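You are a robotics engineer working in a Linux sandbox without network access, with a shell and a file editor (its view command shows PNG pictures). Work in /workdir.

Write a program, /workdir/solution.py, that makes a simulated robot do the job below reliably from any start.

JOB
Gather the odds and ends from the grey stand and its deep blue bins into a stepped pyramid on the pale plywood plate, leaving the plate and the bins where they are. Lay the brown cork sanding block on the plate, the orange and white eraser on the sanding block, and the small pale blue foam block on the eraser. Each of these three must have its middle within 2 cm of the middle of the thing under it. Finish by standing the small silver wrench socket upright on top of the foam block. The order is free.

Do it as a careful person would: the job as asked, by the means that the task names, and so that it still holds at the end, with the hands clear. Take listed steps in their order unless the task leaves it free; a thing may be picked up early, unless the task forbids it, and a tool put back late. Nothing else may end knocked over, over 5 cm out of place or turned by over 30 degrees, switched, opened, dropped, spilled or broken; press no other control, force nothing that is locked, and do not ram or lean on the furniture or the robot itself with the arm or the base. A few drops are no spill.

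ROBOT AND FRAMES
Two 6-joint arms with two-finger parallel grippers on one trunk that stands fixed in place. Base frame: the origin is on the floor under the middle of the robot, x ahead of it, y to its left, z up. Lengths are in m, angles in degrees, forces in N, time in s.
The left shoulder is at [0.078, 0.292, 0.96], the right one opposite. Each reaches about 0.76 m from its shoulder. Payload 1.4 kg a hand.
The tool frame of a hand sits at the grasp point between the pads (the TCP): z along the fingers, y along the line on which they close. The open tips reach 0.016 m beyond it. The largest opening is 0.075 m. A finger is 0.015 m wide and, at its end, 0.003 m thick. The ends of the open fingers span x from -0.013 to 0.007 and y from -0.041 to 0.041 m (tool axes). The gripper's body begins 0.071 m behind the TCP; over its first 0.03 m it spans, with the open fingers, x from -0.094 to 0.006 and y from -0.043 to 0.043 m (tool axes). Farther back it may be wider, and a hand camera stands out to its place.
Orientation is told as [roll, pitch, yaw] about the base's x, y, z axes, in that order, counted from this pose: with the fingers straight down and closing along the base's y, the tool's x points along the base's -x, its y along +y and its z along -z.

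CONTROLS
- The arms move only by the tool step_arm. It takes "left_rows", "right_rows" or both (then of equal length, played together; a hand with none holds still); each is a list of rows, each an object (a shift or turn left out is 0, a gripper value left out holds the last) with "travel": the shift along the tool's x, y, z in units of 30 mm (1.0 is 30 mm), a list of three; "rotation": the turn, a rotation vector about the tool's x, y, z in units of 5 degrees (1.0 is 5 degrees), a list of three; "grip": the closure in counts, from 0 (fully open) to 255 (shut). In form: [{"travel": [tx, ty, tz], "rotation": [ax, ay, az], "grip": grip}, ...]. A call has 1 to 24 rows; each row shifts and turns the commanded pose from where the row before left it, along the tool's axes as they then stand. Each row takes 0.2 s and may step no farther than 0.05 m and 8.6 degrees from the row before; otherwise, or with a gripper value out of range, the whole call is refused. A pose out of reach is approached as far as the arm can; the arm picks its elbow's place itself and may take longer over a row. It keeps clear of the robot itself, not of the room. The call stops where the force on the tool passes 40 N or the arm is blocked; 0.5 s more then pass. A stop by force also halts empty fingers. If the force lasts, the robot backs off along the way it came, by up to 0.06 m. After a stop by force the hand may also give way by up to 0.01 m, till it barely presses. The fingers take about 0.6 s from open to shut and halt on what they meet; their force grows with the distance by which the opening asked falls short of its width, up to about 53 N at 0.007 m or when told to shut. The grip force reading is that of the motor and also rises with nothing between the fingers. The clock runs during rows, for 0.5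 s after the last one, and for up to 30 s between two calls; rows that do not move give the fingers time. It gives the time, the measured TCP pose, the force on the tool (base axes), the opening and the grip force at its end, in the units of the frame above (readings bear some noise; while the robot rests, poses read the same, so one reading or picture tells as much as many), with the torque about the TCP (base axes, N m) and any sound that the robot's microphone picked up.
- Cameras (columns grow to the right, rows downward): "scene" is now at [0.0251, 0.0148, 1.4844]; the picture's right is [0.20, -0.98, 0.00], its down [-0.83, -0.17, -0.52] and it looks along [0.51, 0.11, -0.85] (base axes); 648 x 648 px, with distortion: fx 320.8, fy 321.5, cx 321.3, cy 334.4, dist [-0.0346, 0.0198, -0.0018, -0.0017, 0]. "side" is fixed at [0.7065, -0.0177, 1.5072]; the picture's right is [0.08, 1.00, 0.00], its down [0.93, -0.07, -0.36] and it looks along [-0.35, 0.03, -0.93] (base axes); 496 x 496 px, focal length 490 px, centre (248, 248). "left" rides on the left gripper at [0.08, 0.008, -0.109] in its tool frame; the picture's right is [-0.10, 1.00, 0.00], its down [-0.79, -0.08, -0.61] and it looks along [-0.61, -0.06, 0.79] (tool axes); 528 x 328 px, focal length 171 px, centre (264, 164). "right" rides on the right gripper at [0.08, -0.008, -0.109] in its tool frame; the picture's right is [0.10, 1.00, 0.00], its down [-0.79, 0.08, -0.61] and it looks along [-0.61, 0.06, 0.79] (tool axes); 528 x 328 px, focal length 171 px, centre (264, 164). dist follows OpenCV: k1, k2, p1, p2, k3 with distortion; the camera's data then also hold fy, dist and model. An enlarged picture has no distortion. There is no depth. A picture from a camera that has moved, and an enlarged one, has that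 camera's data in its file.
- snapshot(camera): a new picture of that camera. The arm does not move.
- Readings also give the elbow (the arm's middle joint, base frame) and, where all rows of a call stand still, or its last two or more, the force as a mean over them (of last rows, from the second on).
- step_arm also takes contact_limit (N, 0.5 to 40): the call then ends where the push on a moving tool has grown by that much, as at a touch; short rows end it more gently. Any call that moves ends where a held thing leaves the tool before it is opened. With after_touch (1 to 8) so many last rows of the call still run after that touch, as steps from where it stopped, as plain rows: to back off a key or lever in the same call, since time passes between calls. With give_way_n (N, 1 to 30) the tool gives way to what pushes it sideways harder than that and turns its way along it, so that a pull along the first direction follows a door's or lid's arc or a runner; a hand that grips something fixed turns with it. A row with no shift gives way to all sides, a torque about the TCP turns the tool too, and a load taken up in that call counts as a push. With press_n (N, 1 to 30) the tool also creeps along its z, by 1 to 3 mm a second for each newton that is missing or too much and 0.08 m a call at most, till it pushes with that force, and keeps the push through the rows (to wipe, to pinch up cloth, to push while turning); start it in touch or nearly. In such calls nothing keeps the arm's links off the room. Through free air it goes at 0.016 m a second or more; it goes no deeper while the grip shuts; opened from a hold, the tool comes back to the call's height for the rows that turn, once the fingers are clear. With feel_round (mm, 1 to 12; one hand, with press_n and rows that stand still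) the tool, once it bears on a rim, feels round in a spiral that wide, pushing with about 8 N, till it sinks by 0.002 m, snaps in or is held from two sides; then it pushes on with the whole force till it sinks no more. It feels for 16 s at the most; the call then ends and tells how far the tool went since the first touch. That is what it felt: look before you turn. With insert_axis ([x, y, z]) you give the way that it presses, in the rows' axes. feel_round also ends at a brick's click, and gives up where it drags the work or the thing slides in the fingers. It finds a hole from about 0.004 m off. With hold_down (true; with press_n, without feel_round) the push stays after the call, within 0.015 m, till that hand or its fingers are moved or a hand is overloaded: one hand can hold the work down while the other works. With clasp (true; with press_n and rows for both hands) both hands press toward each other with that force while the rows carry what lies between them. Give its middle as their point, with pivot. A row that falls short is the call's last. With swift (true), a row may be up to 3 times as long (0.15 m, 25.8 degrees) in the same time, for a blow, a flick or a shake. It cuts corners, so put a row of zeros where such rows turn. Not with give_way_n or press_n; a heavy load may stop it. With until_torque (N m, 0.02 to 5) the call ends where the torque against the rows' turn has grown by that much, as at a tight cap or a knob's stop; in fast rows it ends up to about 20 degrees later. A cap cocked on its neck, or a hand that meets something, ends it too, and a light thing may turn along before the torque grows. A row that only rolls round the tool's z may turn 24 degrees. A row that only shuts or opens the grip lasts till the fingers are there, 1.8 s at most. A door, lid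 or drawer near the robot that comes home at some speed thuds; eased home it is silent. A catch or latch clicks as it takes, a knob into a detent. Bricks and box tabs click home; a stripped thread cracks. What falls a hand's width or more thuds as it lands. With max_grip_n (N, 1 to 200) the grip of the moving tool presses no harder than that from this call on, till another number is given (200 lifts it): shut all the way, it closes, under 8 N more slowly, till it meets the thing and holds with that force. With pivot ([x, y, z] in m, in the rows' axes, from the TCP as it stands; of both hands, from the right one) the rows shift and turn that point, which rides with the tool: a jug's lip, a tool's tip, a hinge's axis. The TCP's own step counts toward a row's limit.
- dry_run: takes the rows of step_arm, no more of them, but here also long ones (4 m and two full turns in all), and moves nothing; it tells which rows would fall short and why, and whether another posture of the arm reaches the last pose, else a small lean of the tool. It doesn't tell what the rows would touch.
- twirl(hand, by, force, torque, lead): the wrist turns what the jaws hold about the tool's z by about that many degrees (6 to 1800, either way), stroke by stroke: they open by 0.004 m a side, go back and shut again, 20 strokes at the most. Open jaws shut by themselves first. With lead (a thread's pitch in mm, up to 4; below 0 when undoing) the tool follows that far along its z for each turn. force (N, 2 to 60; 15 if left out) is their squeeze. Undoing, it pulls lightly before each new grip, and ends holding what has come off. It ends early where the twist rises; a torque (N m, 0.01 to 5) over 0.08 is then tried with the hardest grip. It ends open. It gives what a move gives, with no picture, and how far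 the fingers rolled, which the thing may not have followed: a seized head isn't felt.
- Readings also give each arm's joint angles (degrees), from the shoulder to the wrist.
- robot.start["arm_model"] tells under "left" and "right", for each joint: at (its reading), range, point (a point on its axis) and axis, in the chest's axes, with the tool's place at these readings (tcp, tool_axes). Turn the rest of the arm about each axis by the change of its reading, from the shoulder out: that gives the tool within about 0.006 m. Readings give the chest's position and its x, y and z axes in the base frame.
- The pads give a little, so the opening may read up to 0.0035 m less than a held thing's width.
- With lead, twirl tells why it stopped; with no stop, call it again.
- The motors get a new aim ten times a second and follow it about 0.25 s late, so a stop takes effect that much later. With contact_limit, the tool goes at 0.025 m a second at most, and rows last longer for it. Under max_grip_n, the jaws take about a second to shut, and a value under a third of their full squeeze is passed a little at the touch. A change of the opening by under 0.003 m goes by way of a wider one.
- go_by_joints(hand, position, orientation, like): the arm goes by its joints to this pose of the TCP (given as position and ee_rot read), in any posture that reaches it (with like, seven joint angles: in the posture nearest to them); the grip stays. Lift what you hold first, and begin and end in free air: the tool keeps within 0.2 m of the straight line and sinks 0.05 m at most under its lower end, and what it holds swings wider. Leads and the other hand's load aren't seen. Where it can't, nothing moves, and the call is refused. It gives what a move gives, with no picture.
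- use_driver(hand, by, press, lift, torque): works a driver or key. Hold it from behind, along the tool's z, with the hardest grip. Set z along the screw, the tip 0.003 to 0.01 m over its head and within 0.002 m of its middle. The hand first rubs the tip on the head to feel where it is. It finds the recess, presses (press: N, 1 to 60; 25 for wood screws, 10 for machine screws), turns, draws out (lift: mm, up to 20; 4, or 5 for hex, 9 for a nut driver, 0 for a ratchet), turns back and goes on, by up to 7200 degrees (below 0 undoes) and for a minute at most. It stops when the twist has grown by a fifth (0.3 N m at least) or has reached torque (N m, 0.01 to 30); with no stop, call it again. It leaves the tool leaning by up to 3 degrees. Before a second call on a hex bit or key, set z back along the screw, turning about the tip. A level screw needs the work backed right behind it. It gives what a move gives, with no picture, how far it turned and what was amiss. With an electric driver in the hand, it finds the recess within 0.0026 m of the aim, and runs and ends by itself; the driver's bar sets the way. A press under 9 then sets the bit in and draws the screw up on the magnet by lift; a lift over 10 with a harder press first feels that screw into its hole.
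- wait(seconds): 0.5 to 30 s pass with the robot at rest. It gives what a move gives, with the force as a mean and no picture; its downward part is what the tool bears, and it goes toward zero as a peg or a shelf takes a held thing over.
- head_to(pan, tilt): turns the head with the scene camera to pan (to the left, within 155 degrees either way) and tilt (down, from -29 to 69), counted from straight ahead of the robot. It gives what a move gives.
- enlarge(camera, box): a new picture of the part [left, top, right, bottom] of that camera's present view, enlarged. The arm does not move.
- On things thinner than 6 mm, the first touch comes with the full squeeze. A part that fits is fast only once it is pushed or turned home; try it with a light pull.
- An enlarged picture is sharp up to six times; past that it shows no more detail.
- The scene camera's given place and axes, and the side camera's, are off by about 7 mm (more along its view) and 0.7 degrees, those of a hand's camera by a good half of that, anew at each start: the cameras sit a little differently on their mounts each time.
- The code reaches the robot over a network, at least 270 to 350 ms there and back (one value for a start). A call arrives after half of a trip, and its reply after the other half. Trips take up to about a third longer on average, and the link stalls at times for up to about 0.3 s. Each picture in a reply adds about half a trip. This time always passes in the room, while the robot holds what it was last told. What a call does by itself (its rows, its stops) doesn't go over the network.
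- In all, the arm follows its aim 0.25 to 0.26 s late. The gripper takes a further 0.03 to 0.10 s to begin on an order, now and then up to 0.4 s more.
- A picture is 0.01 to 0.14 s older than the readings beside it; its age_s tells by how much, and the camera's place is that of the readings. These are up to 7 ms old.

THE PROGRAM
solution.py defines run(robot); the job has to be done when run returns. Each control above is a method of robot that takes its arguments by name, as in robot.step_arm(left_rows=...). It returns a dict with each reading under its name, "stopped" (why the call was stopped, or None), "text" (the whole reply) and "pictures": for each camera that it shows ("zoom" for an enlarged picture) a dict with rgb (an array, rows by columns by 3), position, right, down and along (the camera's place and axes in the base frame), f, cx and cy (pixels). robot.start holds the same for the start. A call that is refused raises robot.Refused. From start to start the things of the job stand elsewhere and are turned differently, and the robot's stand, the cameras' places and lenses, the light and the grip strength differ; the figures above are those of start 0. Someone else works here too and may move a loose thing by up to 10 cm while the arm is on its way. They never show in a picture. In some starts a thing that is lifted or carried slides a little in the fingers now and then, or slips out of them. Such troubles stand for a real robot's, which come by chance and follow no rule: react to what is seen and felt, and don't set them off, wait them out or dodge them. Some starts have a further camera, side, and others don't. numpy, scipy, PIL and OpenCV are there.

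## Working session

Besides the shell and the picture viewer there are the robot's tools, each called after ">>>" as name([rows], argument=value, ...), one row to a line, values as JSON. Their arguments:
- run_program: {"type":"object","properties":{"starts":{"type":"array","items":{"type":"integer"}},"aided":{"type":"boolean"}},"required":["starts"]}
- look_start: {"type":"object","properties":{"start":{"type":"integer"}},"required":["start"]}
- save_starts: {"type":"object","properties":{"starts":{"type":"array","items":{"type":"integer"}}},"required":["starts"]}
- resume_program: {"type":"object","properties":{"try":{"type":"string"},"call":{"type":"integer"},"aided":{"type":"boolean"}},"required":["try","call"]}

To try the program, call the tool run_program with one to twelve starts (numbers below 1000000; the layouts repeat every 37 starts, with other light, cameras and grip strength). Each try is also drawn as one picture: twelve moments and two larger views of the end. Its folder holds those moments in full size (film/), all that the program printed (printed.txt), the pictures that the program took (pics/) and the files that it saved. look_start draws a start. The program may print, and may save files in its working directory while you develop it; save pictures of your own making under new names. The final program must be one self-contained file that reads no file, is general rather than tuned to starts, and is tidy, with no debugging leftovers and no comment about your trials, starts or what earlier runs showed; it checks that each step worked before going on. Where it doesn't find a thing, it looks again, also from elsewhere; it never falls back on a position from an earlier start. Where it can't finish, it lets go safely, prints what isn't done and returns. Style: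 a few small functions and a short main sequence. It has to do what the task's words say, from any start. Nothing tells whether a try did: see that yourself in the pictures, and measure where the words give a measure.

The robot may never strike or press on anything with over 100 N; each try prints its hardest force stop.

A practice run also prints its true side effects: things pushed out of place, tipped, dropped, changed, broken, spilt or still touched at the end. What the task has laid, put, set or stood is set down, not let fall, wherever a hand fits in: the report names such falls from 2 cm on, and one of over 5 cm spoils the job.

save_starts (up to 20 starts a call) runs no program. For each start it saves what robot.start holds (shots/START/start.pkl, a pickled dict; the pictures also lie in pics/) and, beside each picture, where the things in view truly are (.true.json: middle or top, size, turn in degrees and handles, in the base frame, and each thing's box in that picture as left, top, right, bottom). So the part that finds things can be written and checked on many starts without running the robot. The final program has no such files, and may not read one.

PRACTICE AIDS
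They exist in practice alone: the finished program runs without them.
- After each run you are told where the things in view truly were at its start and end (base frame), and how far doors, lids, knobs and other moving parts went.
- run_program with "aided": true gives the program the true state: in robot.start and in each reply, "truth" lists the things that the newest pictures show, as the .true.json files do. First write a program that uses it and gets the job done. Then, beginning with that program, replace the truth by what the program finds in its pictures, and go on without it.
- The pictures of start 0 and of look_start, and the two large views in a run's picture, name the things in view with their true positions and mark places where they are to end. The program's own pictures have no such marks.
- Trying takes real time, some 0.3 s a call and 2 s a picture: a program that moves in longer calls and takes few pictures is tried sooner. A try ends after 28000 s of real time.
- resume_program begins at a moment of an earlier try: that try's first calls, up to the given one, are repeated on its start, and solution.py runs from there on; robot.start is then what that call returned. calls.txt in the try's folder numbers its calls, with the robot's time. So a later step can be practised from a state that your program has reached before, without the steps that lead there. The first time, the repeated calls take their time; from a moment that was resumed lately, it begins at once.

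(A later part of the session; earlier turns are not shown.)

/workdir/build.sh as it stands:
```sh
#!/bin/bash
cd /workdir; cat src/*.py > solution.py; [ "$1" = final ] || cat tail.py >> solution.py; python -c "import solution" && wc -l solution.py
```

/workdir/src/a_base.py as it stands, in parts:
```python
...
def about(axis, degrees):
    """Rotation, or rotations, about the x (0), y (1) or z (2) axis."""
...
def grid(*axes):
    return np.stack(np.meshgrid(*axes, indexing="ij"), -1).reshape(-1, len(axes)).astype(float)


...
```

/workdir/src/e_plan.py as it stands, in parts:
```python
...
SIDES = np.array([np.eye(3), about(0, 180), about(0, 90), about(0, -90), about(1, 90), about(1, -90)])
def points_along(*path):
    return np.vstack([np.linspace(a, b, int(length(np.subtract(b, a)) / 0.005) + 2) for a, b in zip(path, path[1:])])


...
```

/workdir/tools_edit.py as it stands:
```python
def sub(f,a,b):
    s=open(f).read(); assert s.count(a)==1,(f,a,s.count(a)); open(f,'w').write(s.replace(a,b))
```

```bash
cd /workdir && cat src/d_cell.py
```

```text
# ---------------------------------------------------------------- seeing the work

RESTING = spread(0.02, 0.0003, 0.2, 8.0)  # doubt about a thing just found lying flat


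class Cell:
    """The robot and what it knows of the things on the stand."""

    def __init__(self, robot):
        self.robot, self.belief = robot, Belief()
        self.head = Head(robot, self.belief)
        self.arms = [Arm(robot, hand, self.belief) for hand in ("left", "right")]
        self.things, self.bins, self.seen_on_stand, self.lost_at = {}, [], [], []

    def others(self, thing=None):
        return [other for other in [*self.things.values(), *self.bins] if other is not thing]

    def boxes(self, but=None, grow=0.0):
        return [box for other in self.others(but) for box in other.boxes(grow)]

    def enter(self, thing, covariance):
        self.belief.loosen(thing, covariance, keep=0.0)
        if thing.kind == "bin":
            self.bins.append(thing)
        else:
            self.things[thing.kind] = thing

    def forget(self, thing):
        if thing.kind == "bin":
            self.bins.remove(thing)
        else:
            self.things.pop(thing.kind, None)

    def lose(self, thing):
        """Forgets a thing and notes where to look for it first."""
        self.forget(thing)
        spot = next((other.middle for other in self.bins if other.covers(thing.middle)), thing.middle)
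        if all(length((spot - other)[:2]) > 0.06 for other in self.lost_at):
            self.lost_at.append(spot)

    def ground(self, kind, points):
        """The height of what a thing of this kind would lie on at these points."""
        height = np.full(points.shape[:-1], STAND_TOP)
        below = [] if kind == "bin" else self.bins + [self.things[k] for k in STACK[:STACK.index(kind)] if k in self.things]
        for other in below:
            top = STAND_TOP + BIN_FLOOR if other.kind == "bin" else other.top
            height = np.where(other.covers(points), np.maximum(height, top), height)
        return height


def is_good(found, least=1.0):
    return found.contrast > 0.3 * least and found.strength > 0.3 * least


def observe(cell, source, view, thing, least=1.0):
    """Looks for a thing where it is believed to be and learns from it. Tells if it was there."""
    view.pose = source.camera()
    links = {part: -lever(thing.middle - view.eye) @ link for part, link in source.camera_errors().items()}
    links[thing] = np.eye(6)
    prior = cell.belief.doubt(links) + spread(0.0007, 0.0007, 0.3, 0.4)
    found = fit(view, thing, cell.boxes(thing, 0.001), prior)
    if not is_good(found, least) or found.twist @ np.linalg.solve(prior, found.twist) > 40:
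        return False
    cell.belief.update(links, prior, found)
    view.pose = source.camera()
    return True


def share_in_view(cell, view, thing):
    """How much of the thing's own colour, and of its surroundings, the picture should show."""
    return min(np.mean(np.isfinite(sample(view.shades, view.pixels(points))[:, 0])
                       & ~hidden_by(cell.boxes(thing, 0.001), view.eye, points))
               for points in thing.marks(view.eye, thing.pose, 0.001))


def likely_spots(cell, view, model, area):
    """Places in an area for the thing's middle at which the picture has its colour."""
    height, spacing = model.extent(UP), np.clip(0.2 * np.median(model.half), 0.002, 0.008)
    spots = grid(*(np.arange(low, high, spacing) for low, high in area.T), [0])
    spots[:, 2] = cell.ground(model.kind, spots) + height
    likeness = view.likeness(model.kind)
    if model.kind != "socket":
        near = cv2.dilate(np.nan_to_num(likeness), np.ones((9, 9)))
        return spots[sample(near, view.pixels(spots)) > 0.5]
    for radius, count in ((0.013, 4), (0.02, 12)):
        ring = spots[:, None] + height * UP + radius * about(2, np.arange(count) * 360 / count)[:, :, 0]
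        darker = sample(likeness, view.pixels(spots + height * UP))[:, None] - sample(likeness, view.pixels(ring))
        spots = spots[(darker > 0.25).mean(1) > 0.74]
    return spots[~hidden_by(cell.boxes(cell.things.get("socket")), view.eye, spots + height * UP)]


def candidates(cell, view, kind, area, rest):
    """The poses within an area, resting on the side `rest`, that best match the picture's colours."""
    model = make_thing(kind, pose_of(axes=rest))
    spots = likely_spots(cell, view, model, area)
    if not len(spots):
        return []
    yaws = [0] if kind == "socket" else np.arange(0, 360 if kind == "eraser" else 180, 15)
    scores, centre = [], spots.mean(0)
    for yaw in yaws:
        marks = model.marks(view.eye, pose_of(centre, about(2, yaw) @ rest), 1.5 / view.scale(centre))
        marks = [points[::len(points) // 36 + 1] - centre for points in marks]
        scores.append(view.contrast(kind, *(view.pixels(spots[:, None] + points) for points in marks)))
    best, poses = np.max(scores, 0), []
    for _ in range(6):
        index = np.argmax(best)
        if best[index] > 0.25:
            poses.append(pose_of(spots[index], about(2, yaws[np.argmax(scores, 0)[index]]) @ rest))
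        best[length(spots - spots[index]) < min(model.half[1] + 0.005, 0.04)] = 0
    return poses + [pose @ pose_of(axes=about(2, 180)) for pose in poses if kind == "bin"]


def search(cell, view, kind, area):
    """What in an area may be a thing of this kind, the best first."""
    finds = []
    for pose in candidates(cell, view, kind, area, np.eye(3)):
        thing = make_thing(kind, pose)
        for _ in range(2):
            found = fit(view, thing, cell.boxes(cell.things.get(kind), 0.001), spread(0.006, 0.003, 0.5, 8.0))
            thing.correct(found.twist * (1, 1, 0, 0, 0, 1))
        thing.pose[2, 3] += cell.ground(kind, thing.middle) - thing.foot
        taken = kind == "bin" and any(other.covers(thing.middle, 0.06) for other in cell.bins)
        if is_good(found) and not taken:
            finds.append((min(found.contrast, 1.0) + 2 * found.strength, thing))
    return [thing for _, thing in sorted(finds, key=lambda find: -find[0])]


def locate(cell, source, view, kind, area):
    """Finds a thing in a picture and takes it into the belief. Tells if it was found."""
    view.pose = source.camera()
    for thing in search(cell, view, kind, area)[:3]:
        cell.enter(thing, RESTING)
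        small = source is cell.head and thing.half.max() < 0.04
        if observe(cell, source, source.view(corners(around(thing.middle, 0.05))) if small else view, thing, 1.3):
            return True
        cell.forget(thing)
    return False


def corners(area):
    return grid(*area.T, [STAND_TOP])


def around(point, reach):
    return point[:2] + np.array([[-reach], [reach]])


def refit_held(arm, view):
    """Finds how the held thing now sits between the fingers."""
    for slide, skew in ((0.0015, 0.015), (0.006, 0.015), (0.006, 0.12)):
        prior = np.diag(np.array([slide, 0.0005, slide, skew, 25 * slide, skew]) ** 2)
        found = fit(view, arm.held, [], prior)
        if is_good(found, 1.3) and found.twist @ np.linalg.solve(prior, found.twist) < 12:
            arm.held.correct(found.twist)
            return


def is_amiss(cell, arm, view, thing):
    """Whether a thing that was not made out is truly gone from its place, or only half hidden."""
    share = share_in_view(cell, view, thing)
    if share > 0.6:
        cell.belief.loosen(thing, spread(0.008, 0.001, 1.0, 8.0))
        return not observe(cell, arm, view, thing, 1.2)
    return share > 0.3 and colour_fit(view, thing, cell.boxes(thing, 0.001), spread(0.002, 0.002, 0.5, 2.0))[1] < 0.25


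def look(cell, arm, wanted=None):
    """Takes a hand camera picture and learns from all it shows. The wanted thing must not be amiss."""
    picture = cell.robot.snapshot(camera=arm.hand)["pictures"][arm.hand]
    view = arm.view(picture, cell.things["plate"].middle if "plate" in cell.things else WORK_AREA.mean(0))
    if arm.held:
        refit_held(arm, view)
        view.mask(apply(arm.held.pose, grid(*[(-1, 1)] * 3) * arm.held.half))
    view.pose, unseen = arm.camera(), []
    for thing in sorted(cell.others(), key=lambda other: (other is not wanted, other.kind == "bin", length(other.middle - view.eye))):
        if view.scale(thing.middle) > 400 and share_in_view(cell, view, thing) > 0.25:
            if not observe(cell, arm, view, thing, 1.0 if thing is wanted else 1.3) and thing.kind != "bin":
                unseen.append(thing)
    if wanted in unseen and is_amiss(cell, arm, view, wanted):
        for thing in unseen:
            if length(thing.middle - wanted.middle) < 0.07:
                cell.lose(thing)
        raise Trouble(f"the {wanted.kind} is not where it was")
    return view
```

```bash
cd /workdir && cat src/e_plan.py
```

```text
# ---------------------------------------------------------------- planning

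Grip = namedtuple("Grip", "pose contact forward width cost")
Plan = namedtuple("Plan", "cost arm opening grasp release")  # the tool in the thing's frame; the thing at its goal
NO_PLAN = Plan(np.inf, None, None, None, None)
GRIP_FORCE = {"block": 50, "eraser": 25, "foam": 20, "socket": 30}
SIDES = np.array([np.eye(3), about(0, 180), about(0, 90), about(0, -90), about(1, 90), about(1, -90)])


def points_along(*path):
    return np.vstack([np.linspace(a, b, int(length(np.subtract(b, a)) / 0.005) + 2) for a, b in zip(path, path[1:])])


@functools.lru_cache(maxsize=32)
def hand_points(arm, opening):
    """Points on the edges of fingers, body, motor and camera in the tool frame."""
    parts = [arm.mount[:3, 3] + (0.007, 0, -0.009) + 0.012 * grid(*[(-1, 1)] * 3) @ arm.mount[:3, :3].T,
             points_along((-0.014, 0, -0.113), arm.mount[:3, 3]), points_along((-0.09, 0, -0.09), (-0.09, 0, -0.125))]
    for (inner, back, tip, front), side in zip(Fingers(opening, pose_of()).corners, (1, -1)):
        parts += [points_along(*back), points_along(*front), points_along(back[4], front[4]),
                  points_along(inner[0], tip[0]), inner[1:2], tip[1:2],
                  points_along(back[5] * (1, 0, 1), back[5]), points_along(front[5] * (1, 0, 1), front[5]),
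                  points_along((-0.094, side * 0.043, -0.095), (0.006, side * 0.043, -0.095)),
                  points_along((-0.044, side * 0.031, -0.095), (-0.044, side * 0.031, -0.2))]
    return np.vstack(parts)


def obstacles(cell, but=None):
    """Boxes for the things, the stand, and what may stand to either side of it."""
    axes = cell.bins[0].pose[:3, :3]
    left = max([0.405] + [other.middle @ axes[:, 0] + 0.13 for other in cell.bins])
    right = min([-0.37] + [other.middle @ axes[:, 0] - 0.11 for other in cell.others()])
    middles = [(STAND_TOP - 1) * UP, (left + 1) * axes[:, 0], (right - 1) * axes[:, 0] + UP]
    return cell.boxes(but) + [(pose_of(middle, about(2, yaw_of(axes))), np.ones(3)) for middle in middles]


def yaw_of(axes):
    """The heading of the x axis or, if that stands steeply, of the y axis."""
    return np.degrees(np.arctan2(*axes[1::-1, 0 if abs(axes[2, 0]) < 0.7 else 1]))


def crowding(poses, points, boxes):
    """Cost of coming near boxes: the fingertips need 3 mm, the rest of the hand 14 mm."""
    wanted = np.float32(np.interp(-points[:, 2], (-0.012, 0.045), (0.003, 0.014)))
    room = (distance_to(boxes, np.float32(apply(poses, points))) / wanted).reshape(len(poses), -1).min(1)
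    return np.where(room > 0.1, 10 * (1 - np.minimum(room, 1)) ** 2, np.inf)


def strain(arm, poses):
    """Cost of working near the arm's limits, at these poses and on the way down to them."""
    cost, steep = np.full(poses.shape[:-2], np.inf), poses[..., 2, 2] < -0.45
    margin = np.minimum(arm.margin(poses[steep]), arm.margin(raised(poses[steep], 0.13)) + 3)
    swing = length(poses[steep][:, :3, 1] - arm.pose()[:3, 1])
    cost[steep] = np.where(margin > 0, 2 * ramp(margin, 16, 0) ** 2 + 0.15 * swing, np.inf)
    return cost


def grip_places(thing, reach):
    """How far from its middle a thing of this half length may be gripped, and the costs."""
    play = reach - 0.011
    shifts = np.linspace(-play, play, 2 * int(play / 0.0095) + 1) if play > 0.0095 else [0.0]
    ends = {0.005 - reach: 1.5, 0.002 - reach: 2.0, -0.001 - reach: 3.0} if thing.kind in ("eraser", "foam") else {}
    return {**{shift: (shift / 0.035) ** 2 for shift in shifts}, **ends}


def grips_on(thing):
    """Ways to hold a thing squarely as it lies."""
    upright = thing.kind == "socket" and abs(thing.pose[2, 2]) > 0.7
    for heading in about(2, np.arange(0, 360, 15) if upright else yaw_of(thing.pose) + np.arange(0, 360, 90)):
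        forward, width = heading[:, 0], 2 * thing.extent(heading[:, 1])
        places = grip_places(thing, thing.extent(forward)) if width < WIDEST - 0.008 else {}
        for pitch, (shift, cost) in itertools.product(range(-44, 57, 4), places.items()):
            axes, slope = heading @ about(1, -pitch) @ FINGERS_DOWN, np.radians(pitch)
            sunk = (grip_depth(thing) - 0.008 * abs(np.sin(slope))) / 2
            contact = np.r_[(thing.middle + shift * forward)[:2], thing.top - sunk]
            pad = np.array([-0.003, 0, 0.016]) - np.array([0.1, 0, 1]) * sunk / np.cos(slope)
            yield Grip(pose_of(contact - axes @ pad, axes), contact, forward, width, cost + (pitch / (25 if upright else 45)) ** 2)


def grip_depth(thing):
    return 0.65 * (thing.top - thing.foot) + 0.001


def leaning_grasps(thing, grip, opening):
    """The grip rolled, turned or made shallower, as beside a wall; the closing fingers square the thing."""
    roll, yaw, lift = grid(np.arange(-18, 19, 3), (-24, -16, -8, -4, 0, 4, 8, 16, 24), (0, 0.005)).T
    slant, depth = np.abs(np.sin(np.radians(roll))) / 2, grip_depth(thing)
    lift += np.maximum(0, opening * slant - (thing.top - thing.foot - depth - 0.001))
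    bite = depth - lift - grip.width * slant
    leans = about(2, yaw) @ turn(np.radians(roll)[:, None] * grip.forward)
    poses = pose_of(grip.contact + lift[:, None] * UP, leans) @ pose_of(-grip.contact) @ grip.pose
    costs = (roll / 10) ** 2 + (yaw / 13) ** 2 + 100 * lift + 4 * ramp(bite, 0.007, 0.003) ** 2
    return poses[bite > 0.003], costs[bite > 0.003]


def openings_for(width):
    """How far the fingers may open round a thing, and the cost of leaving it little room."""
    return {min(WIDEST, width + 2 * play): cost for play, cost in ((0.0045, 1.0), (0.007, 0.4), (0.015, 0.0))}


class Goal:
    """Where a thing is to be set down: in the middle of another thing, or at a spot on the stand."""

    def __init__(self, support=None, spot=None):
        self.support, self.spot = support, spot

    def pose(self, kind, axes):
        """The thing's pose there for axes relative to the support."""
        axes = about(2, yaw_of(self.support.pose) if self.support else 0) @ axes
        x, y, level = (*self.support.middle[:2], self.support.top) if self.support else self.spot
        return pose_of(np.array([x, y, level]) + np.multiply.outer(np.abs(axes[..., 2, :]) @ SIZES[kind] / 2, UP), axes)

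    def turns(self, kind):
        """The ways in which the thing may lie there, and their costs: flat and in line is best."""
        sides = SIDES if kind == "foam" or not self.support else SIDES[:2]
        yaws = np.arange(0, 360, 15)
        askew = np.abs(np.sin(np.radians(yaws))) * (0.0 if kind == "socket" or not self.support else 0.8)
        costs = askew[:, None] + 1.5 * (np.arange(len(sides)) > 1)
        return (about(2, yaws)[:, None] @ sides).reshape(-1, 3, 3), costs.ravel()


def cheapest(poses, costs, points, boxes):
    """Cost and index of the best pose once crowding is counted."""
    best, order = (np.inf, 0), np.argsort(costs)
    for batch in np.split(order, (8, 32, 96)):
        batch = batch[costs[batch] < best[0]]
        if len(batch):
            best = min(best, *zip(costs[batch] + crowding(poses[batch], points, boxes), batch))
    return best


def release_options(arm, kind, goal, holds):
    """Tool poses that set the thing down when the tool is at `holds` in its frame, and their costs."""
    axes, costs = goal.turns(kind)
    poses = goal.pose(kind, axes) @ holds[..., None, :, :]
    return poses, costs + strain(arm, poses)


class Planner:
    """Finds how one of these arms can take a thing, as it now lies, to a goal in one grip."""

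    def __init__(self, cell, thing, arms):
        self.thing, self.arms, self.grips = thing, arms, list(grips_on(thing))
        self.to_thing = np.linalg.inv(thing.pose)
        self.holds = self.to_thing @ np.array([grip.pose for grip in self.grips])
        self.around_grasp, self.around_goal = obstacles(cell), obstacles(cell, thing)
        self.grasps = {}

    def grasp(self, arm, k, opening):
        """Cost and pose of the best way to get the fingers round the thing for a grip."""
        if (arm, k, opening) not in self.grasps:
            poses, costs = leaning_grasps(self.thing, self.grips[k], opening)
            cost, index = cheapest(poses, costs + strain(arm, poses), hand_points(arm, opening), self.around_grasp)
            self.grasps[arm, k, opening] = cost, self.to_thing @ poses[index]
        return self.grasps[arm, k, opening]

    def easiest(self, limit):
        """The least cost of gripping the thing at all, if that is under the limit."""
        for arm, (k, grip) in itertools.product(self.arms, sorted(enumerate(self.grips), key=lambda item: item[1].cost)):
            for opening, tight in openings_for(grip.width).items():
                if grip.cost + tight < limit:
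                    limit = min(limit, grip.cost + tight + self.grasp(arm, k, opening)[0])
        return limit

    def plan(self, goal):
        best, options = NO_PLAN, []
        for arm in self.arms:
            releases, costs = release_options(arm, self.thing.kind, goal, self.holds)
            options += [(grip.cost + tight + costs[k], arm, k, opening, releases[k])
                        for k, grip in enumerate(self.grips) for opening, tight in openings_for(grip.width).items()]
        for costs, arm, k, opening, releases in sorted(options, key=lambda option: option[0].min()):
            if costs.min() >= best.cost:
                break
            cost, grasp = self.grasp(arm, k, opening)
            if cost + costs.min() < best.cost:
                cost, index = cheapest(releases, cost + costs, hand_points(arm, opening), self.around_goal)
                if cost < best.cost:
                    best = Plan(cost, arm, opening, grasp, releases[index] @ np.linalg.inv(self.holds[k]))
        return best


def free_spots(cell, thing, near):
    """Goals on clear parts of the stand between the things first seen there, those near a point first."""
    axes = about(2, yaw_of(cell.bins[0].pose))
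    taken = np.array(cell.seen_on_stand) @ axes
    spots = grid(*(np.arange(low, high, 0.01) for low, high in zip(taken.min(0)[:2], taken.max(0)[:2])), [STAND_TOP]) @ axes.T
    spots = spots[distance_to(cell.boxes(thing, 0.02), np.float32(spots)) > thing.half.max()]
    spots = spots[cell.ground("plate", spots) == STAND_TOP]
    for _ in range(8):
        if len(spots):
            spot = spots[np.argmin(length(spots - near))]
            spots = spots[length(spots - spot) > 0.06]
            yield Goal(spot=spot)


def plan_route(cell, planner, goal):
    """The first leg of the best way to the goal: straight there or, to grip anew, by way of the stand."""
    thing, plan = planner.thing, planner.plan(goal) if goal else NO_PLAN
    cost, route = plan.cost, (plan, goal)
    for stop in free_spots(cell, thing, cell.things["plate"].middle) if cost > 4.5 else ():
        first = planner.plan(stop)
        if first.cost + 1.5 < cost:
            with supposing(thing, first.release):
                total = first.cost + 1.5 + (Planner(cell, thing, cell.arms).plan(goal).cost if goal else 0.0)
            if total < cost:
                cost, route = total, (first, stop)
    return route


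@contextlib.contextmanager
def supposing(thing, pose):
    lying, thing.pose = thing.pose, pose
    yield
    thing.pose = lying


def room_round(cell, thing, pose):
    return distance_to(cell.boxes(thing), np.float32(apply(pose, grid((-1, 1), (-1, 1), (-1, 1)) * thing.half))).min()


def pushes_on(cell, thing):
    """Straight pushes with a fingertip that does not slide: its start, its end, and where the thing ends."""
    inertia = (np.sum(thing.half ** 2) - thing.extent(UP) ** 2) / 3.5
    least = min(0.003, room_round(cell, thing, thing.pose) - 0.002)
    for yaw, along, slant in grid(yaw_of(thing.pose) + np.arange(0, 360, 90), np.linspace(-0.8, 0.8, 5), (-35, -18, 0, 18, 35)):
        (inward, sideways, _), step = about(2, yaw).T, 0.005 * about(2, yaw + slant)[:, 0]
        point = thing.middle - inward * thing.extent(inward) + along * sideways * thing.extent(sideways)
        pose, start = thing.pose, point - 0.012 * inward
        for count in range(1, 15):
            offset = point - pose[:3, 3]
            spin = np.degrees(np.cross(offset, step)[2] / (inertia + offset @ offset))
            pose, point, slant = pose_of(point + step, about(2, spin)) @ pose_of(-point) @ pose, point + step, slant - spin
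            if abs(slant) > 45 or room_round(cell, thing, pose) < max(least, 0.001):
                break
            if count >= 5 and count % 3 == 2:
                yield start, point - 1.2 * step, pose


def awkwardness(cell, thing, pose):
    """A rough cost for gripping the thing at this pose: how near it is to others, how askew in a bin."""
    askew = sum(np.sin(2 * np.radians(yaw_of(pose) - yaw_of(other.pose))) ** 2 for other in cell.bins if other.covers(pose[:3, 3]))
    return 6 * ramp(room_round(cell, thing, pose), 0.04, 0.0) ** 2 + 2 * askew


def pushing_poses(cell, thing, arm, start, end):
    """Cost and tool poses, from start to end, of the best way to lead the shut fingertips along a push."""
    yaw, pitch, roll = grid(np.arange(0, 360, 15), np.arange(-36, 49, 12), np.arange(-30, 31, 6)).T
    axes = about(2, yaw + yaw_of(cell.bins[0].pose)) @ about(0, roll) @ about(1, -pitch) @ FINGERS_DOWN
    height = thing.foot + 0.003 + np.abs(axes[:, 2, :2]) @ (0.0075, 0.004)
    tips = np.linspace(start, end, 3) * (1, 1, 0) + height[:, None, None] * UP
    poses = pose_of(tips - (axes @ (-0.0025, 0, 0.016))[:, None], axes[:, None])
    costs, points = (pitch / 45) ** 2 + (roll / 30) ** 2 + strain(arm, poses).max(1), hand_points(arm, 0.0)
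    usable = np.isfinite(costs)
    if usable.any():
        costs[usable] += crowding(poses[usable, 0], points, thing.boxes())
    cost, index = cheapest(poses, costs, points, obstacles(cell, thing))
    return cost, poses[index]


def plan_push(cell, thing, limit):
    """An arm and its poses in the thing's frame for a push after which a grip costs less than the limit."""
    pushes = sorted(((awkwardness(cell, thing, push[2]) + 10 * length(push[1] - push[0]), *push)
                     for push in pushes_on(cell, thing)), key=lambda push: push[0])
    best, tried = None, []
    for rough, start, end, pose in pushes[:200]:
        if len(tried) > 8 or rough > limit:
            break
        if any(length(twist_between(pose, other) * (1, 1, 0, 0, 0, 0.03)) < 0.018 for other in tried):
            continue
        cost, poses, arm = min(((*pushing_poses(cell, thing, arm, start, end), arm) for arm in cell.arms), key=lambda way: way[0])
        if cost / 2 < limit:
            tried.append(pose)
            with supposing(thing, pose):
                total = cost / 2 + Planner(cell, thing, cell.arms).easiest(limit - cost / 2)
            if total < limit - 0.01:
                best, limit = (arm, np.linalg.inv(thing.pose) @ poses), total
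    return best
```

```bash
cd /workdir && cat src/f_work.py; cat tail.py
```

```text
# ---------------------------------------------------------------- moving things

def swept_points(arm):
    """Points of the hand and of what it holds, in the tool frame."""
    load = apply(arm.held.pose, grid(*[np.linspace(-1, 1, 5)] * 3) * arm.held.half) if arm.held else np.zeros((0, 3))
    return np.vstack([hand_points(arm, arm.opening), load])


def is_clear(cell, arm, poses, gap=0.025):
    points = np.float32(apply(poses, swept_points(arm)))
    return points[..., 2].min() > STAND_TOP + gap and distance_to(cell.boxes(), points).min() > gap


def hovering(cell, arm, pose, least=0.06, gap=0.025):
    """The pose raised until the hand is well clear of everything."""
    lifts = np.arange(least, 0.25, 0.01)
    return raised(pose, next((lift for lift in lifts if is_clear(cell, arm, raised(pose, lift), gap)), lifts[-1]))


def back_off(cell, arm, least=0.0):
    """Straight up, until the hand is well clear of everything."""
    goal = hovering(cell, arm, arm.pose(), least)
    if goal[2, 3] > arm.pose()[2, 3] + 0.005:
        arm.move(goal)


def travel(cell, arm, goal):
    """By the joints to a pose in free air, no higher on the way than need be."""
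    start = arm.pose()
    for level in np.arange(min(start[2, 3], goal[2, 3]), 1.1, 0.02):
        up, over = (raised(pose, max(0.0, level - pose[2, 3])) for pose in (start, goal))
        sweep = np.linspace(arm.angles_for(up), arm.angles_for(over), 30)
        if is_clear(cell, arm, arm.pose_at(sweep[1:]), 0.02):
            return arm.follow(np.vstack([arm.angles_for(straight(start, up)), sweep, arm.angles_for(straight(over, goal))]))
    raise Trouble(f"the {arm.hand} arm has no clear way")


def park(cell, arm):
    """Out of the head camera's view and the other arm's way."""
    goal = pose_of((0.34, 0.3 * arm.side, 1.08), about(1, -40) @ FINGERS_DOWN)
    if length((arm.pose() - goal)[:3, 3]) > 0.04:
        back_off(cell, arm)
        travel(cell, arm, goal)


def descend(cell, arm, target, stops):
    """Down toward target() in stages, each (height above it, the thing that must be in view there)."""
    for height, wanted in stops:
        if arm.pose()[2, 3] > target()[2, 3] + height + 0.012:
            arm.move(raised(target(), height))
            look(cell, arm, wanted)
        arm.settle(raised(target(), min(height, arm.pose()[2, 3] - target()[2, 3])), 0.001 + 0.03 * height)


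def make_way(cell, arm):
    park(cell, cell.arms[arm is cell.arms[0]])
    back_off(cell, arm)


def push(cell, thing, arm, poses):
    """Leads the shut fingertips through these poses, given in the thing's frame, to move it into the open."""
    make_way(cell, arm)
    arm.grip(0.0, 10)
    travel(cell, arm, hovering(cell, arm, thing.pose @ poses[0], gap=0.039))
    look(cell, arm, thing)
    descend(cell, arm, lambda: thing.pose @ poses[0], [(0.07, thing), (0.025, thing)])
    start, _, end = thing.pose @ poses
    cell.lose(thing)
    for pose in (start, end, straight(end, start, 8)[1]):
        arm.move(pose, 0.006, free=False)
    back_off(cell, arm)


def hover_to_grip(cell, thing, plan, goal):
    """Brings the hand over the thing, looks, and plans again with what it saw."""
    arm = plan.arm
    make_way(cell, arm)
    for gap in (0.039, 0.025, 0.025):
        if abs(arm.opening - plan.opening) > 0.003:
            arm.grip(plan.opening)
        travel(cell, arm, hovering(cell, arm, thing.pose @ plan.grasp, gap=gap))
        look(cell, arm, thing)
        plan = Planner(cell, thing, [arm]).plan(goal)
        if plan is NO_PLAN:
            raise Trouble(f"the {arm.hand} hand cannot get at the {thing.kind}")
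        way = twist_between(arm.pose(), thing.pose @ plan.grasp)
        if length(way[:2]) < 0.008 and length(way[3:]) < 0.1 and abs(arm.opening - plan.opening) < 0.003:
            break
    return plan


def as_gripped(thing, tool):
    """The thing in the tool frame once the pads have centred and squared it."""
    pose = np.linalg.inv(tool) @ thing.pose
    across = pose[1, :3]
    face = np.sign(across) * (np.abs(across) == np.abs(across).max())
    if thing.kind == "socket" and not face[2]:
        face = unit(across * (1, 1, 0))
    return make_thing(thing.kind, pose_of(pose[:3, 3] * (1, 0, 1), turn(np.cross(pose[:3, :3] @ face, (0, 1, 0))) @ pose[:3, :3]))


def check_hold(arm):
    if not -0.006 < arm.opening - 2 * arm.held.extent(np.array([0, 1, 0])) < 0.007:
        kind, arm.held = arm.held.kind, None
        raise Trouble(f"the {kind} is not between the fingers")


def pick(cell, thing, plan, goal):
    plan = hover_to_grip(cell, thing, plan, goal)
    arm = plan.arm

    def target():
        return thing.pose @ plan.grasp

    descend(cell, arm, target, [(0.06, thing), (grip_depth(thing) + 0.011, thing)])
    arm.move(target(), 0.01, free=False)
    look(cell, arm, thing)
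    arm.settle(target(), 0.0025, free=False)
    if length((arm.pose() - target())[:3, 3]) > 0.007:
        raise Trouble(f"the fingers did not get round the {thing.kind}")
    cell.forget(thing)
    arm.held = as_gripped(thing, arm.pose())
    arm.grip(0.0, GRIP_FORCE[thing.kind])
    check_hold(arm)
    back_off(cell, arm, 0.03)
    return arm


def hover_to_release(cell, arm, goal):
    """Carries the held thing over the goal and looks. Gives how it is to lie and how far to open."""
    kind, width = arm.held.kind, arm.opening
    for _ in range(3):
        check_hold(arm)
        poses, costs = release_options(arm, kind, goal, np.linalg.inv(arm.held.pose))
        options = [(*cheapest(poses, costs + tight, hand_points(arm, opening), obstacles(cell)), opening)
                   for opening, tight in openings_for(width).items()]
        cost, index, opening = min(options)
        if not np.isfinite(cost):
            return None
        way = twist_between(arm.pose(), poses[index])
        if _ and length(way[:2]) < 0.008 and length(way[3:]) < 0.1:
            break
        travel(cell, arm, hovering(cell, arm, poses[index], 0.045))
        look(cell, arm, goal.support)
    return goal.turns(kind)[0][index], opening


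def set_down(cell, arm, goal):
    """Sets the held thing down at the goal or, where this grip does not allow it, on the stand."""
    for goal in itertools.chain([goal] if goal else [], free_spots(cell, arm.held, arm.pose()[:3, 3])):
        choice = hover_to_release(cell, arm, goal)
        if choice:
            break
    else:
        raise Trouble(f"there is no room to set the {arm.held.kind} down")
    thing, (axes, opening) = arm.held, choice

    def target():
        return goal.pose(thing.kind, axes) @ np.linalg.inv(thing.pose)

    descend(cell, arm, target, [(0.045, goal.support), (0.01, None)])
    check_hold(arm)
    arm.move(raised(target(), -0.002), 0.005, free=False)
    placed = goal.pose(thing.kind, axes)
    placed[:2, 3] = (arm.pose() @ thing.pose)[:2, 3]
    arm.grip(opening)
    arm.held, thing.pose = None, placed
    cell.enter(thing, spread(0.003, 0.0004, 0.4, 4.0))
    back_off(cell, arm, 0.05)
    look(cell, arm, thing)


# ---------------------------------------------------------------- the job

def missing(cell):
    known = list(cell.things) + [arm.held.kind for arm in cell.arms if arm.held]
    return ["bin"] * (2 - len(cell.bins)) + [kind for kind in STACK if kind not in known]


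def viewpoint(cell, arm, spot):
    """Cost and tool pose of this hand's best view down on a spot, ahead of its fingers."""
    yaw, pitch = grid(np.arange(0, 360, 15), (-15, 0, 15, 30)).T
    axes, spot = about(2, yaw) @ about(1, -pitch) @ FINGERS_DOWN, np.r_[spot[:2], STAND_TOP + 0.01]
    eyes = spot - 0.31 * axes @ arm.mount[:3, :3] @ about(0, 22)[:, 2]
    poses, ring = pose_of(eyes - axes @ arm.mount[:3, 3], axes), spot + 0.06 * about(2, np.arange(0, 360, 30))[:, :, 0]
    hidden = np.array([hidden_by(cell.boxes(), eye, ring).mean() for eye in eyes])
    costs = ((pitch + 15) / 30) ** 2 + 10 * hidden + np.where(arm.margin(poses) > 5, 3 * bool(arm.held), np.inf)
    costs += 0.3 * length(twist_between(arm.pose(), poses) * (4, 4, 4, 1, 1, 1))
    return costs.min(), poses[np.argmin(costs)]


def inspect(cell, spot):
    """Searches round a spot with a hand camera."""
    cost, pose, arm = min(((*viewpoint(cell, arm, spot), arm) for arm in cell.arms), key=lambda way: way[0])
    if cost < np.inf:
        make_way(cell, arm)
        travel(cell, arm, hovering(cell, arm, pose, 0.0))
        view = look(cell, arm)
        for kind in missing(cell):
            locate(cell, arm, view, kind, around(spot, 0.15))


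def survey(cell):
    """Finds whatever is not known: where it was last, else with the head camera, else in the bins and all over."""
    while cell.lost_at and missing(cell):
        inspect(cell, cell.lost_at.pop(0))
    cell.lost_at.clear()
    if missing(cell):
        for arm in cell.arms:
            park(cell, arm)
        view = cell.head.view(corners(WORK_AREA))
        for kind in missing(cell):
            locate(cell, cell.head, view, kind, WORK_AREA)
    for spot in [other.middle for other in cell.bins] + list(grid((0.4, 0.62), (0.1, -0.1, -0.3))):
        if missing(cell):
            inspect(cell, spot)
    if missing(cell):
        raise Trouble("not found: " + ", ".join(missing(cell)))
    cell.seen_on_stand += [thing.middle for thing in cell.others()]


def rests_on(thing, support):
    return abs(thing.foot - support.top) < 0.004 and support.covers(thing.middle)


def is_stacked(cell, kind):
    """Whether it lies flat, safely and centred on the thing that belongs under it."""
    thing, support = cell.things.get(kind), cell.things.get(STACK[STACK.index(kind) - 1])
    return bool(thing and support and rests_on(thing, support) and support.covers(thing.middle, -0.004)
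                and length((thing.middle - support.middle)[:2]) < 0.015
                and (kind == "foam" or abs(thing.pose[2, 2]) > 0.95))


def not_done(cell):
    return [kind for kind in STACK[1:] if not is_stacked(cell, kind)]


def next_move(cell):
    """The kind to move next and its goal; None for a thing that only has to get out of the way."""
    kind = not_done(cell)[0]
    support = cell.things[STACK[STACK.index(kind) - 1]]
    for arm in cell.arms:
        if arm.held:
            return arm.held.kind, Goal(support) if arm.held.kind == kind else None
    pile = [support, cell.things[kind]]
    for upper in STACK[STACK.index(kind) + 1:]:
        pile += [cell.things[upper]] * any(rests_on(cell.things[upper], lower) for lower in pile)
    return (kind, Goal(support)) if len(pile) == 2 else (pile[-1].kind, None)


def move_next(cell):
    kind, goal = next_move(cell)
    arm = next((arm for arm in cell.arms if arm.held), None)
    if arm is None:
        thing = cell.things[kind]
        planner = Planner(cell, thing, cell.arms)
        (plan, goal), cost = plan_route(cell, planner, goal), planner.easiest(15)
        way = plan_push(cell, thing, cost - 1.5) if cost > 6.5 else None
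        if way:
            return push(cell, thing, *way)
        if plan is NO_PLAN:
            cell.lose(thing)
            raise Trouble(f"no hand can take the {kind} where it belongs")
        arm = pick(cell, thing, plan, goal)
    set_down(cell, arm, goal)


def final_check(cell):
    """With both hands clear, the head camera must see the whole stack."""
    for arm in cell.arms:
        park(cell, arm)
    view = cell.head.view(corners(around(cell.things["plate"].middle, 0.1)))
    for kind in STACK:
        if not observe(cell, cell.head, view, cell.things[kind], 0.8):
            cell.forget(cell.things[kind])
    return not not_done(cell)


def recover(cell):
    """After trouble: open empty hands a little and lift both clear."""
    for arm in cell.arms:
        try:
            if arm.held:
                check_hold(arm)
        except Trouble as trouble:
            print(trouble)
        try:
            if not arm.held and arm.opening < 0.04:
                arm.grip(0.045)
            back_off(cell, arm)
        except Trouble as trouble:
            print(trouble)


def let_go(cell):
    """Sets down whatever is still held and takes both hands away."""
    for arm in cell.arms:
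        try:
            if arm.held:
                set_down(cell, arm, None)
            park(cell, arm)
        except (Trouble, cell.robot.Refused) as trouble:
            print(trouble)


def run(robot):
    cell = Cell(robot)
    for _ in range(20):
        try:
            survey(cell)
            if not_done(cell):
                move_next(cell)
            elif final_check(cell):
                print("The stack stands.")
                return
        except (Trouble, robot.Refused) as trouble:
            print(trouble)
            recover(cell)
    let_go(cell)
    print("Not stacked:", ", ".join(not_done(cell)))


# ---- debug tail
import pickle as _pk, sys as _sys, types as _ty, io as _io, time as _time, traceback as _tb
_G = globals()
_m = _ty.ModuleType('solmod'); _sys.modules['solmod'] = _m
for _k, _v in list(_G.items()):
    if isinstance(_v, type) and _v.__module__ == Thing.__module__ or _k in ('Thing', 'Fit', 'Plan'):
        setattr(_m, _k, _v)
for _v in list(vars(_m).values()):
    if isinstance(_v, type): _v.__module__ = 'solmod'
_NM = {'plywood hatch blank':'plate','sanding block':'block','eraser':'eraser','foam offcut':'foam','wrench socket':'socket','tubing bin':'bin0','spares bin':'bin1'}
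class _S: calls=[]; t=0; truth={}; cell=None; log=None; n=0; states={}; fits=[]; view=None
np.set_printoptions(precision=1, suppress=True, linewidth=220)
def _log(*a): print(f'[{_S.n:3d} {_S.t:5.1f}]', *a, file=_S.log, flush=True)
class _P(_pk.Pickler):
    def persistent_id(s, o):
        if isinstance(o, _Robot): return 'robot'
        if isinstance(o, np.ndarray) and o.shape == (648, 648, 3): return 'rgb'
def _state():
    b = _io.BytesIO(); _P(b).dump(_S.cell); return b.getvalue()
class _Robot:
    def __init__(s, r): s._r = r; s.start = r.start; s.Refused = r.Refused; s._keep('start', {}, r.start)
    def _keep(s, name, k, r):
        _S.t = r.get('t', _S.t)
        for t in r.get('truth') or []:
            if t['name'] in _NM:
                o = _S.truth.get(_NM[t['name']])
                if o and length(np.subtract(o['centre'], t['centre'])) > 0.002 and _NM[t['name']] not in [a.held.kind for a in _S.cell.arms if a.held]:
                    _log('   TRUTH moved', _NM[t['name']], np.subtract(t['centre'], o['centre']) * 1000, 'tilt', t.get('tilt'))
                _S.truth[_NM[t['name']]] = t
        c = {a: b for a, b in r.items() if a != 'pictures'}
        c['pictures'] = {n: {**p, 'rgb': cv2.imencode('.png', np.ascontiguousarray(p['rgb']))[1]} for n, p in (r.get('pictures') or {}).items()}
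        _S.calls.append((name, k, c, _state() if _S.cell and c['pictures'] else None))
        if r.get('stopped'): _log('   STOPPED', r['stopped'])
        if 'thud' in r.get('text', ''): _log('   THUD')
    def __getattr__(s, name):
        def f(**k):
            r = getattr(s._r, name)(**k); _S.n += 1; s._keep(name, k, r); return r
        return f
def _wrap(owner, name):
    def deco(w):
        old = owner[name] if isinstance(owner, dict) else getattr(owner, name)
        new = lambda *a, **k: w(old, *a, **k)
        owner.__setitem__(name, new) if isinstance(owner, dict) else setattr(owner, name, new)
    return deco
@_wrap(Cell, '__init__')
def _(old, c, r): old(c, r); _S.cell = c
@_wrap(_G, 'fit')
def _(old, view, thing, boxes, prior):
    f = old(view, thing, boxes, prior); _S.view = view
    P = thing.outline(view.eye, nudged(thing.pose, f.twist))[0]
    P = P[~hidden_by(boxes, view.eye, P.mean(1)) & (((P - view.eye) @ view.pose[:3, 2]).min(1) > .02)]
    _S.fits.append((_S.n, thing.kind, f.contrast, f.strength, f.twist @ np.linalg.solve(prior, f.twist), f.twist, view.pixels(P), is_good(f, 1.3)))
    return f
def _fs(k): return ' '.join(f'{x[1][:3]}:{x[2]:.2f}/{x[3]:.2f}/{x[4]:.0f}' for x in _S.fits[k:][:9])
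@_wrap(_G, 'look')
def _(old, cell, arm, wanted=None):
    k = len(_S.fits); p = arm.pose(); w = wanted.middle.copy() if wanted else 0; h = arm.held.pose.copy() if arm.held else None
    try: return old(cell, arm, wanted)
    finally:
        rel = ((wanted.middle - w if wanted else 0) - (arm.pose() - p)[:3, 3]) * 1000
        e = twist_between(h, arm.held.pose) if arm.held else None
        _log('  look', arm.hand[0], f'z{p[2,3]:.3f}', 'jump', rel, '' if e is None else f'held {e[[0,2]]*1000} {np.degrees(e[4]):.1f}', _fs(k))
@_wrap(_G, 'observe')
def _(old, cell, source, view, thing, least=1.0):
    k = len(_S.fits); r = old(cell, source, view, thing, least)
    if source is cell.head:
        t = _S.truth.get(thing.kind)
        _log('  head', r, _fs(k), thing.middle * 1000, (thing.middle - t['centre']) * 1000 if t else '')
    return r
@_wrap(Arm, 'follow')
def _(old, arm, path, pace=0.03, free=True):
    d = length((arm.pose_at(path[-1]) - arm.pose())[:3, 3])
    try: old(arm, path, pace, free)
    finally: _log('    move', arm.hand[0], f'{d*1000:.0f}', 'miss', (arm.pose() - arm.pose_at(path[-1]))[:3, 3] * 1000)
@_wrap(Arm, 'grip')
def _(old, arm, opening, force=200):
    try: old(arm, opening, force)
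    finally:
        t = _S.truth.get(arm.held.kind) if arm.held else None
        _log('    grip', f'{opening:.4f} -> {arm.opening:.4f}', ((arm.pose() @ arm.held.pose)[:3, 3] - t['centre']) * 1000 if t else '')
def _desc(P):
    yaw = np.degrees(np.arctan2(-P[0,1], P[1,1])); R = about(2, -yaw) @ P[:3,:3]
    return f'y{yaw:.0f} p{np.degrees(np.arctan2(R[0,2],-R[2,2])):.0f} r{np.degrees(np.arcsin(P[2,1])):.0f}'
@_wrap(_G, 'hover_to_grip')
def _(old, cell, thing, plan, goal):
    _log('PICK', thing.kind, plan.arm.hand, f'{plan.cost:.1f}', _desc(thing.pose @ plan.grasp), 'to', goal.support.kind if goal.support else goal.spot * 1000)
    p = old(cell, thing, plan, goal); _log(' plan', f'{p.cost:.1f} w{p.opening*1000:.0f}', _desc(thing.pose @ p.grasp), p.grasp[:3, 3] * 1000); return p
@_wrap(_G, 'set_down')
def _(old, cell, arm, goal):
    k = arm.held.kind; _log('PLACE', k); old(cell, arm, goal)
    if goal and goal.support:
        t, u = _S.truth.get(k), _S.truth.get(goal.support.kind)
        _log('PLACED', k, 'believed', (cell.things[k].middle - goal.support.middle) * 1000, 'true', np.subtract(t['centre'], u['centre']) * 1000 if t and u else '')
@_wrap(_G, 'push')
def _(old, cell, thing, arm, poses):
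    W = thing.pose @ poses; _log('PUSH', thing.kind, arm.hand, _desc(W[0]), (W[0, :3, 3] - thing.middle) * 1000, (W[2] - W[0])[:3, 3] * 1000); old(cell, thing, arm, poses)
@_wrap(_G, 'inspect')
def _(old, cell, spot): _log('INSPECT', spot * 1000, missing(cell)); old(cell, spot)
@_wrap(_G, 'locate')
def _(old, cell, source, view, kind, area):
    r = old(cell, source, view, kind, area)
    if source is not cell.head:
        t, u = _S.truth.get(kind), cell.things.get(kind)
        _log('  locate', kind, r, _fs(len(_S.fits) - 1), *((u.middle * 1000, f'yaw{yaw_of(u.pose):.0f}') if u else ()), *(((u.middle - t['centre']) * 1000, t.get('yaw')) if t and u else ()))
    return r
@_wrap(_G, 'recover')
def _(old, cell): _log('TROUBLE', _sys.exc_info()[1]); old(cell)
_run = run
def run(robot):
    _S.log = open('trace.txt', 'w'); _S.calls = []; _S.fits = []; _S.n = 0; _S.cell = None; _S.truth = {}
    try: _run(_Robot(robot))
    except Exception: _log('CRASH', _tb.format_exc()); raise
    finally: _pk.dump((_S.calls, _S.fits), open('log.pkl', 'wb')); _log('END')
```

```bash
cd /workdir && cat > ed1.py <<'EOF'
from tools_edit import sub
sub('src/e_plan.py', '''    parts = [arm.mount[:3, 3] + (0.007, 0, -0.009) + 0.012 * grid(*[(-1, 1)] * 3) @ arm.mount[:3, :3].T,
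             points_along((-0.014, 0, -0.113), arm.mount[:3, 3]), points_along((-0.09, 0, -0.09), (-0.09, 0, -0.125))]''',
'''    parts = [arm.mount[:3, 3] + (0.007, 0, -0.017) + 0.012 * grid(*[(-1, 0, 1)] * 3) @ arm.mount[:3, :3].T,
             points_along((-0.014, 0, -0.121), (0.08, 0, -0.121)), points_along((-0.09, 0, -0.09), (-0.09, 0, -0.125))]''')
sub('src/e_plan.py', '''    ends = {0.005 - reach: 1.5, 0.002 - reach: 2.0, -0.001 - reach: 3.0} if thing.kind in ("eraser", "foam") else {}
    return {**{shift: (shift / 0.035) ** 2 for shift in shifts}, **ends}''',
'''    end = {0.006 - reach: 1.2} if thing.kind in ("eraser", "foam") else {}
    return {**{shift: (shift / 0.035) ** 2 for shift in shifts}, **end}''')
sub('src/e_plan.py', '''        sides = SIDES if kind == "foam" or not self.support else SIDES[:2]
        yaws = np.arange(0, 360, 15)
        askew = np.abs(np.sin(np.radians(yaws))) * (0.0 if kind == "socket" or not self.support else 0.8)
        costs = askew[:, None] + 1.5 * (np.arange(len(sides)) > 1)
        return (about(2, yaws)[:, None] @ sides).reshape(-1, 3, 3), costs.ravel()''',
'''        sides, yaws = SIDES[:2] if self.support else SIDES, np.arange(0, 360, 15)
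        askew = np.abs(np.sin(np.radians(yaws))) * (0.0 if kind == "socket" or not self.support else 0.8)
        costs = askew[:, None] + np.array([0.0, 2.0, 6.0, 6.0, 6.0, 6.0])[:len(sides)]
        return (about(2, yaws)[:, None] @ sides).reshape(-1, 3, 3), costs.ravel()''')
EOF
python ed1.py && ./build.sh && cat t14.py t11.py && ls runs | tail -20
```

```text
1625 solution.py
from dev import *
from t11 import mk,desc
for s in map(int,sys.argv[1:]):
    cell=mk(s); out=[]; t0=time.time(); cell.seen_on_stand=[t.middle for t in cell.others()]
    for below,k in zip(STACK,STACK[1:]):
        t=cell.things[k]; g=Goal(cell.things[below])
        p,g2=plan_route(cell,Planner(cell,t,cell.arms),g)
        if not p.arm: out.append(f'{k} NONE'); t.pose=g.pose(k,np.eye(3)); continue
        out.append(f'{k[0]}:{p.arm.hand[0]} {p.cost:.1f} w{p.opening*1000:.0f} {desc(t.pose@p.grasp)} s{length((p.grasp@[0,0,.01,1])[:2])*1000:.0f}'+('' if g2 is g else ' VIA'))
        t.pose=g.pose(k,np.eye(3))
    print(s,' | '.join(out),round(time.time()-t0),flush=True)
from dev import *
class Fake:
    def __init__(s,st): s.start=st
def desc(P):
    f=-P[:3,0]; yaw=np.degrees(np.arctan2(-P[0,1],P[1,1])); R=about(2,-yaw)@P[:3,:3]
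    return f'y{yaw:.0f} p{np.degrees(np.arctan2(R[0,2],-R[2,2])):.0f} r{np.degrees(np.arcsin(P[2,1])):.0f}'
def mk(s):
    cell=Cell(Fake(load(s)))
    for k,t in true_things(tools.truth(s).values()).items(): cell.enter(t,RESTING)
    return cell
if __name__=='__main__':
  for s in map(int,sys.argv[1:]):
    cell=mk(s); out=[]; t0=time.time()
    for below,k in zip(STACK,STACK[1:]):
        t=cell.things[k]; g=Goal(cell.things[below]); p=plan_transfer(cell,t,g,cell.arms)
        if p is None: out.append(f'{k} NONE'); t.pose=g.pose(k,np.eye(3)); continue
        out.append(f'{k[0]}:{p.arm.hand[0]} {p.cost:.1f} w{p.opening*1000:.0f} {desc(t.pose@p.grasp)} s{length((p.grasp@[0,0,.01,1])[:2])*1000:.0f}')
        t.pose=g.pose(k,np.eye(3))
    print(s,' | '.join(out),round(time.time()-t0),flush=True)
005_start10
005_start13
005_start2
005_start7
005_start9
006_start1
006_start10
006_start13
006_start2
006_start7
007_start0
007_start2
008_start3
009_start0
009_start3
010_start0
010_start3
010_start5
010_start7
011_start5
```

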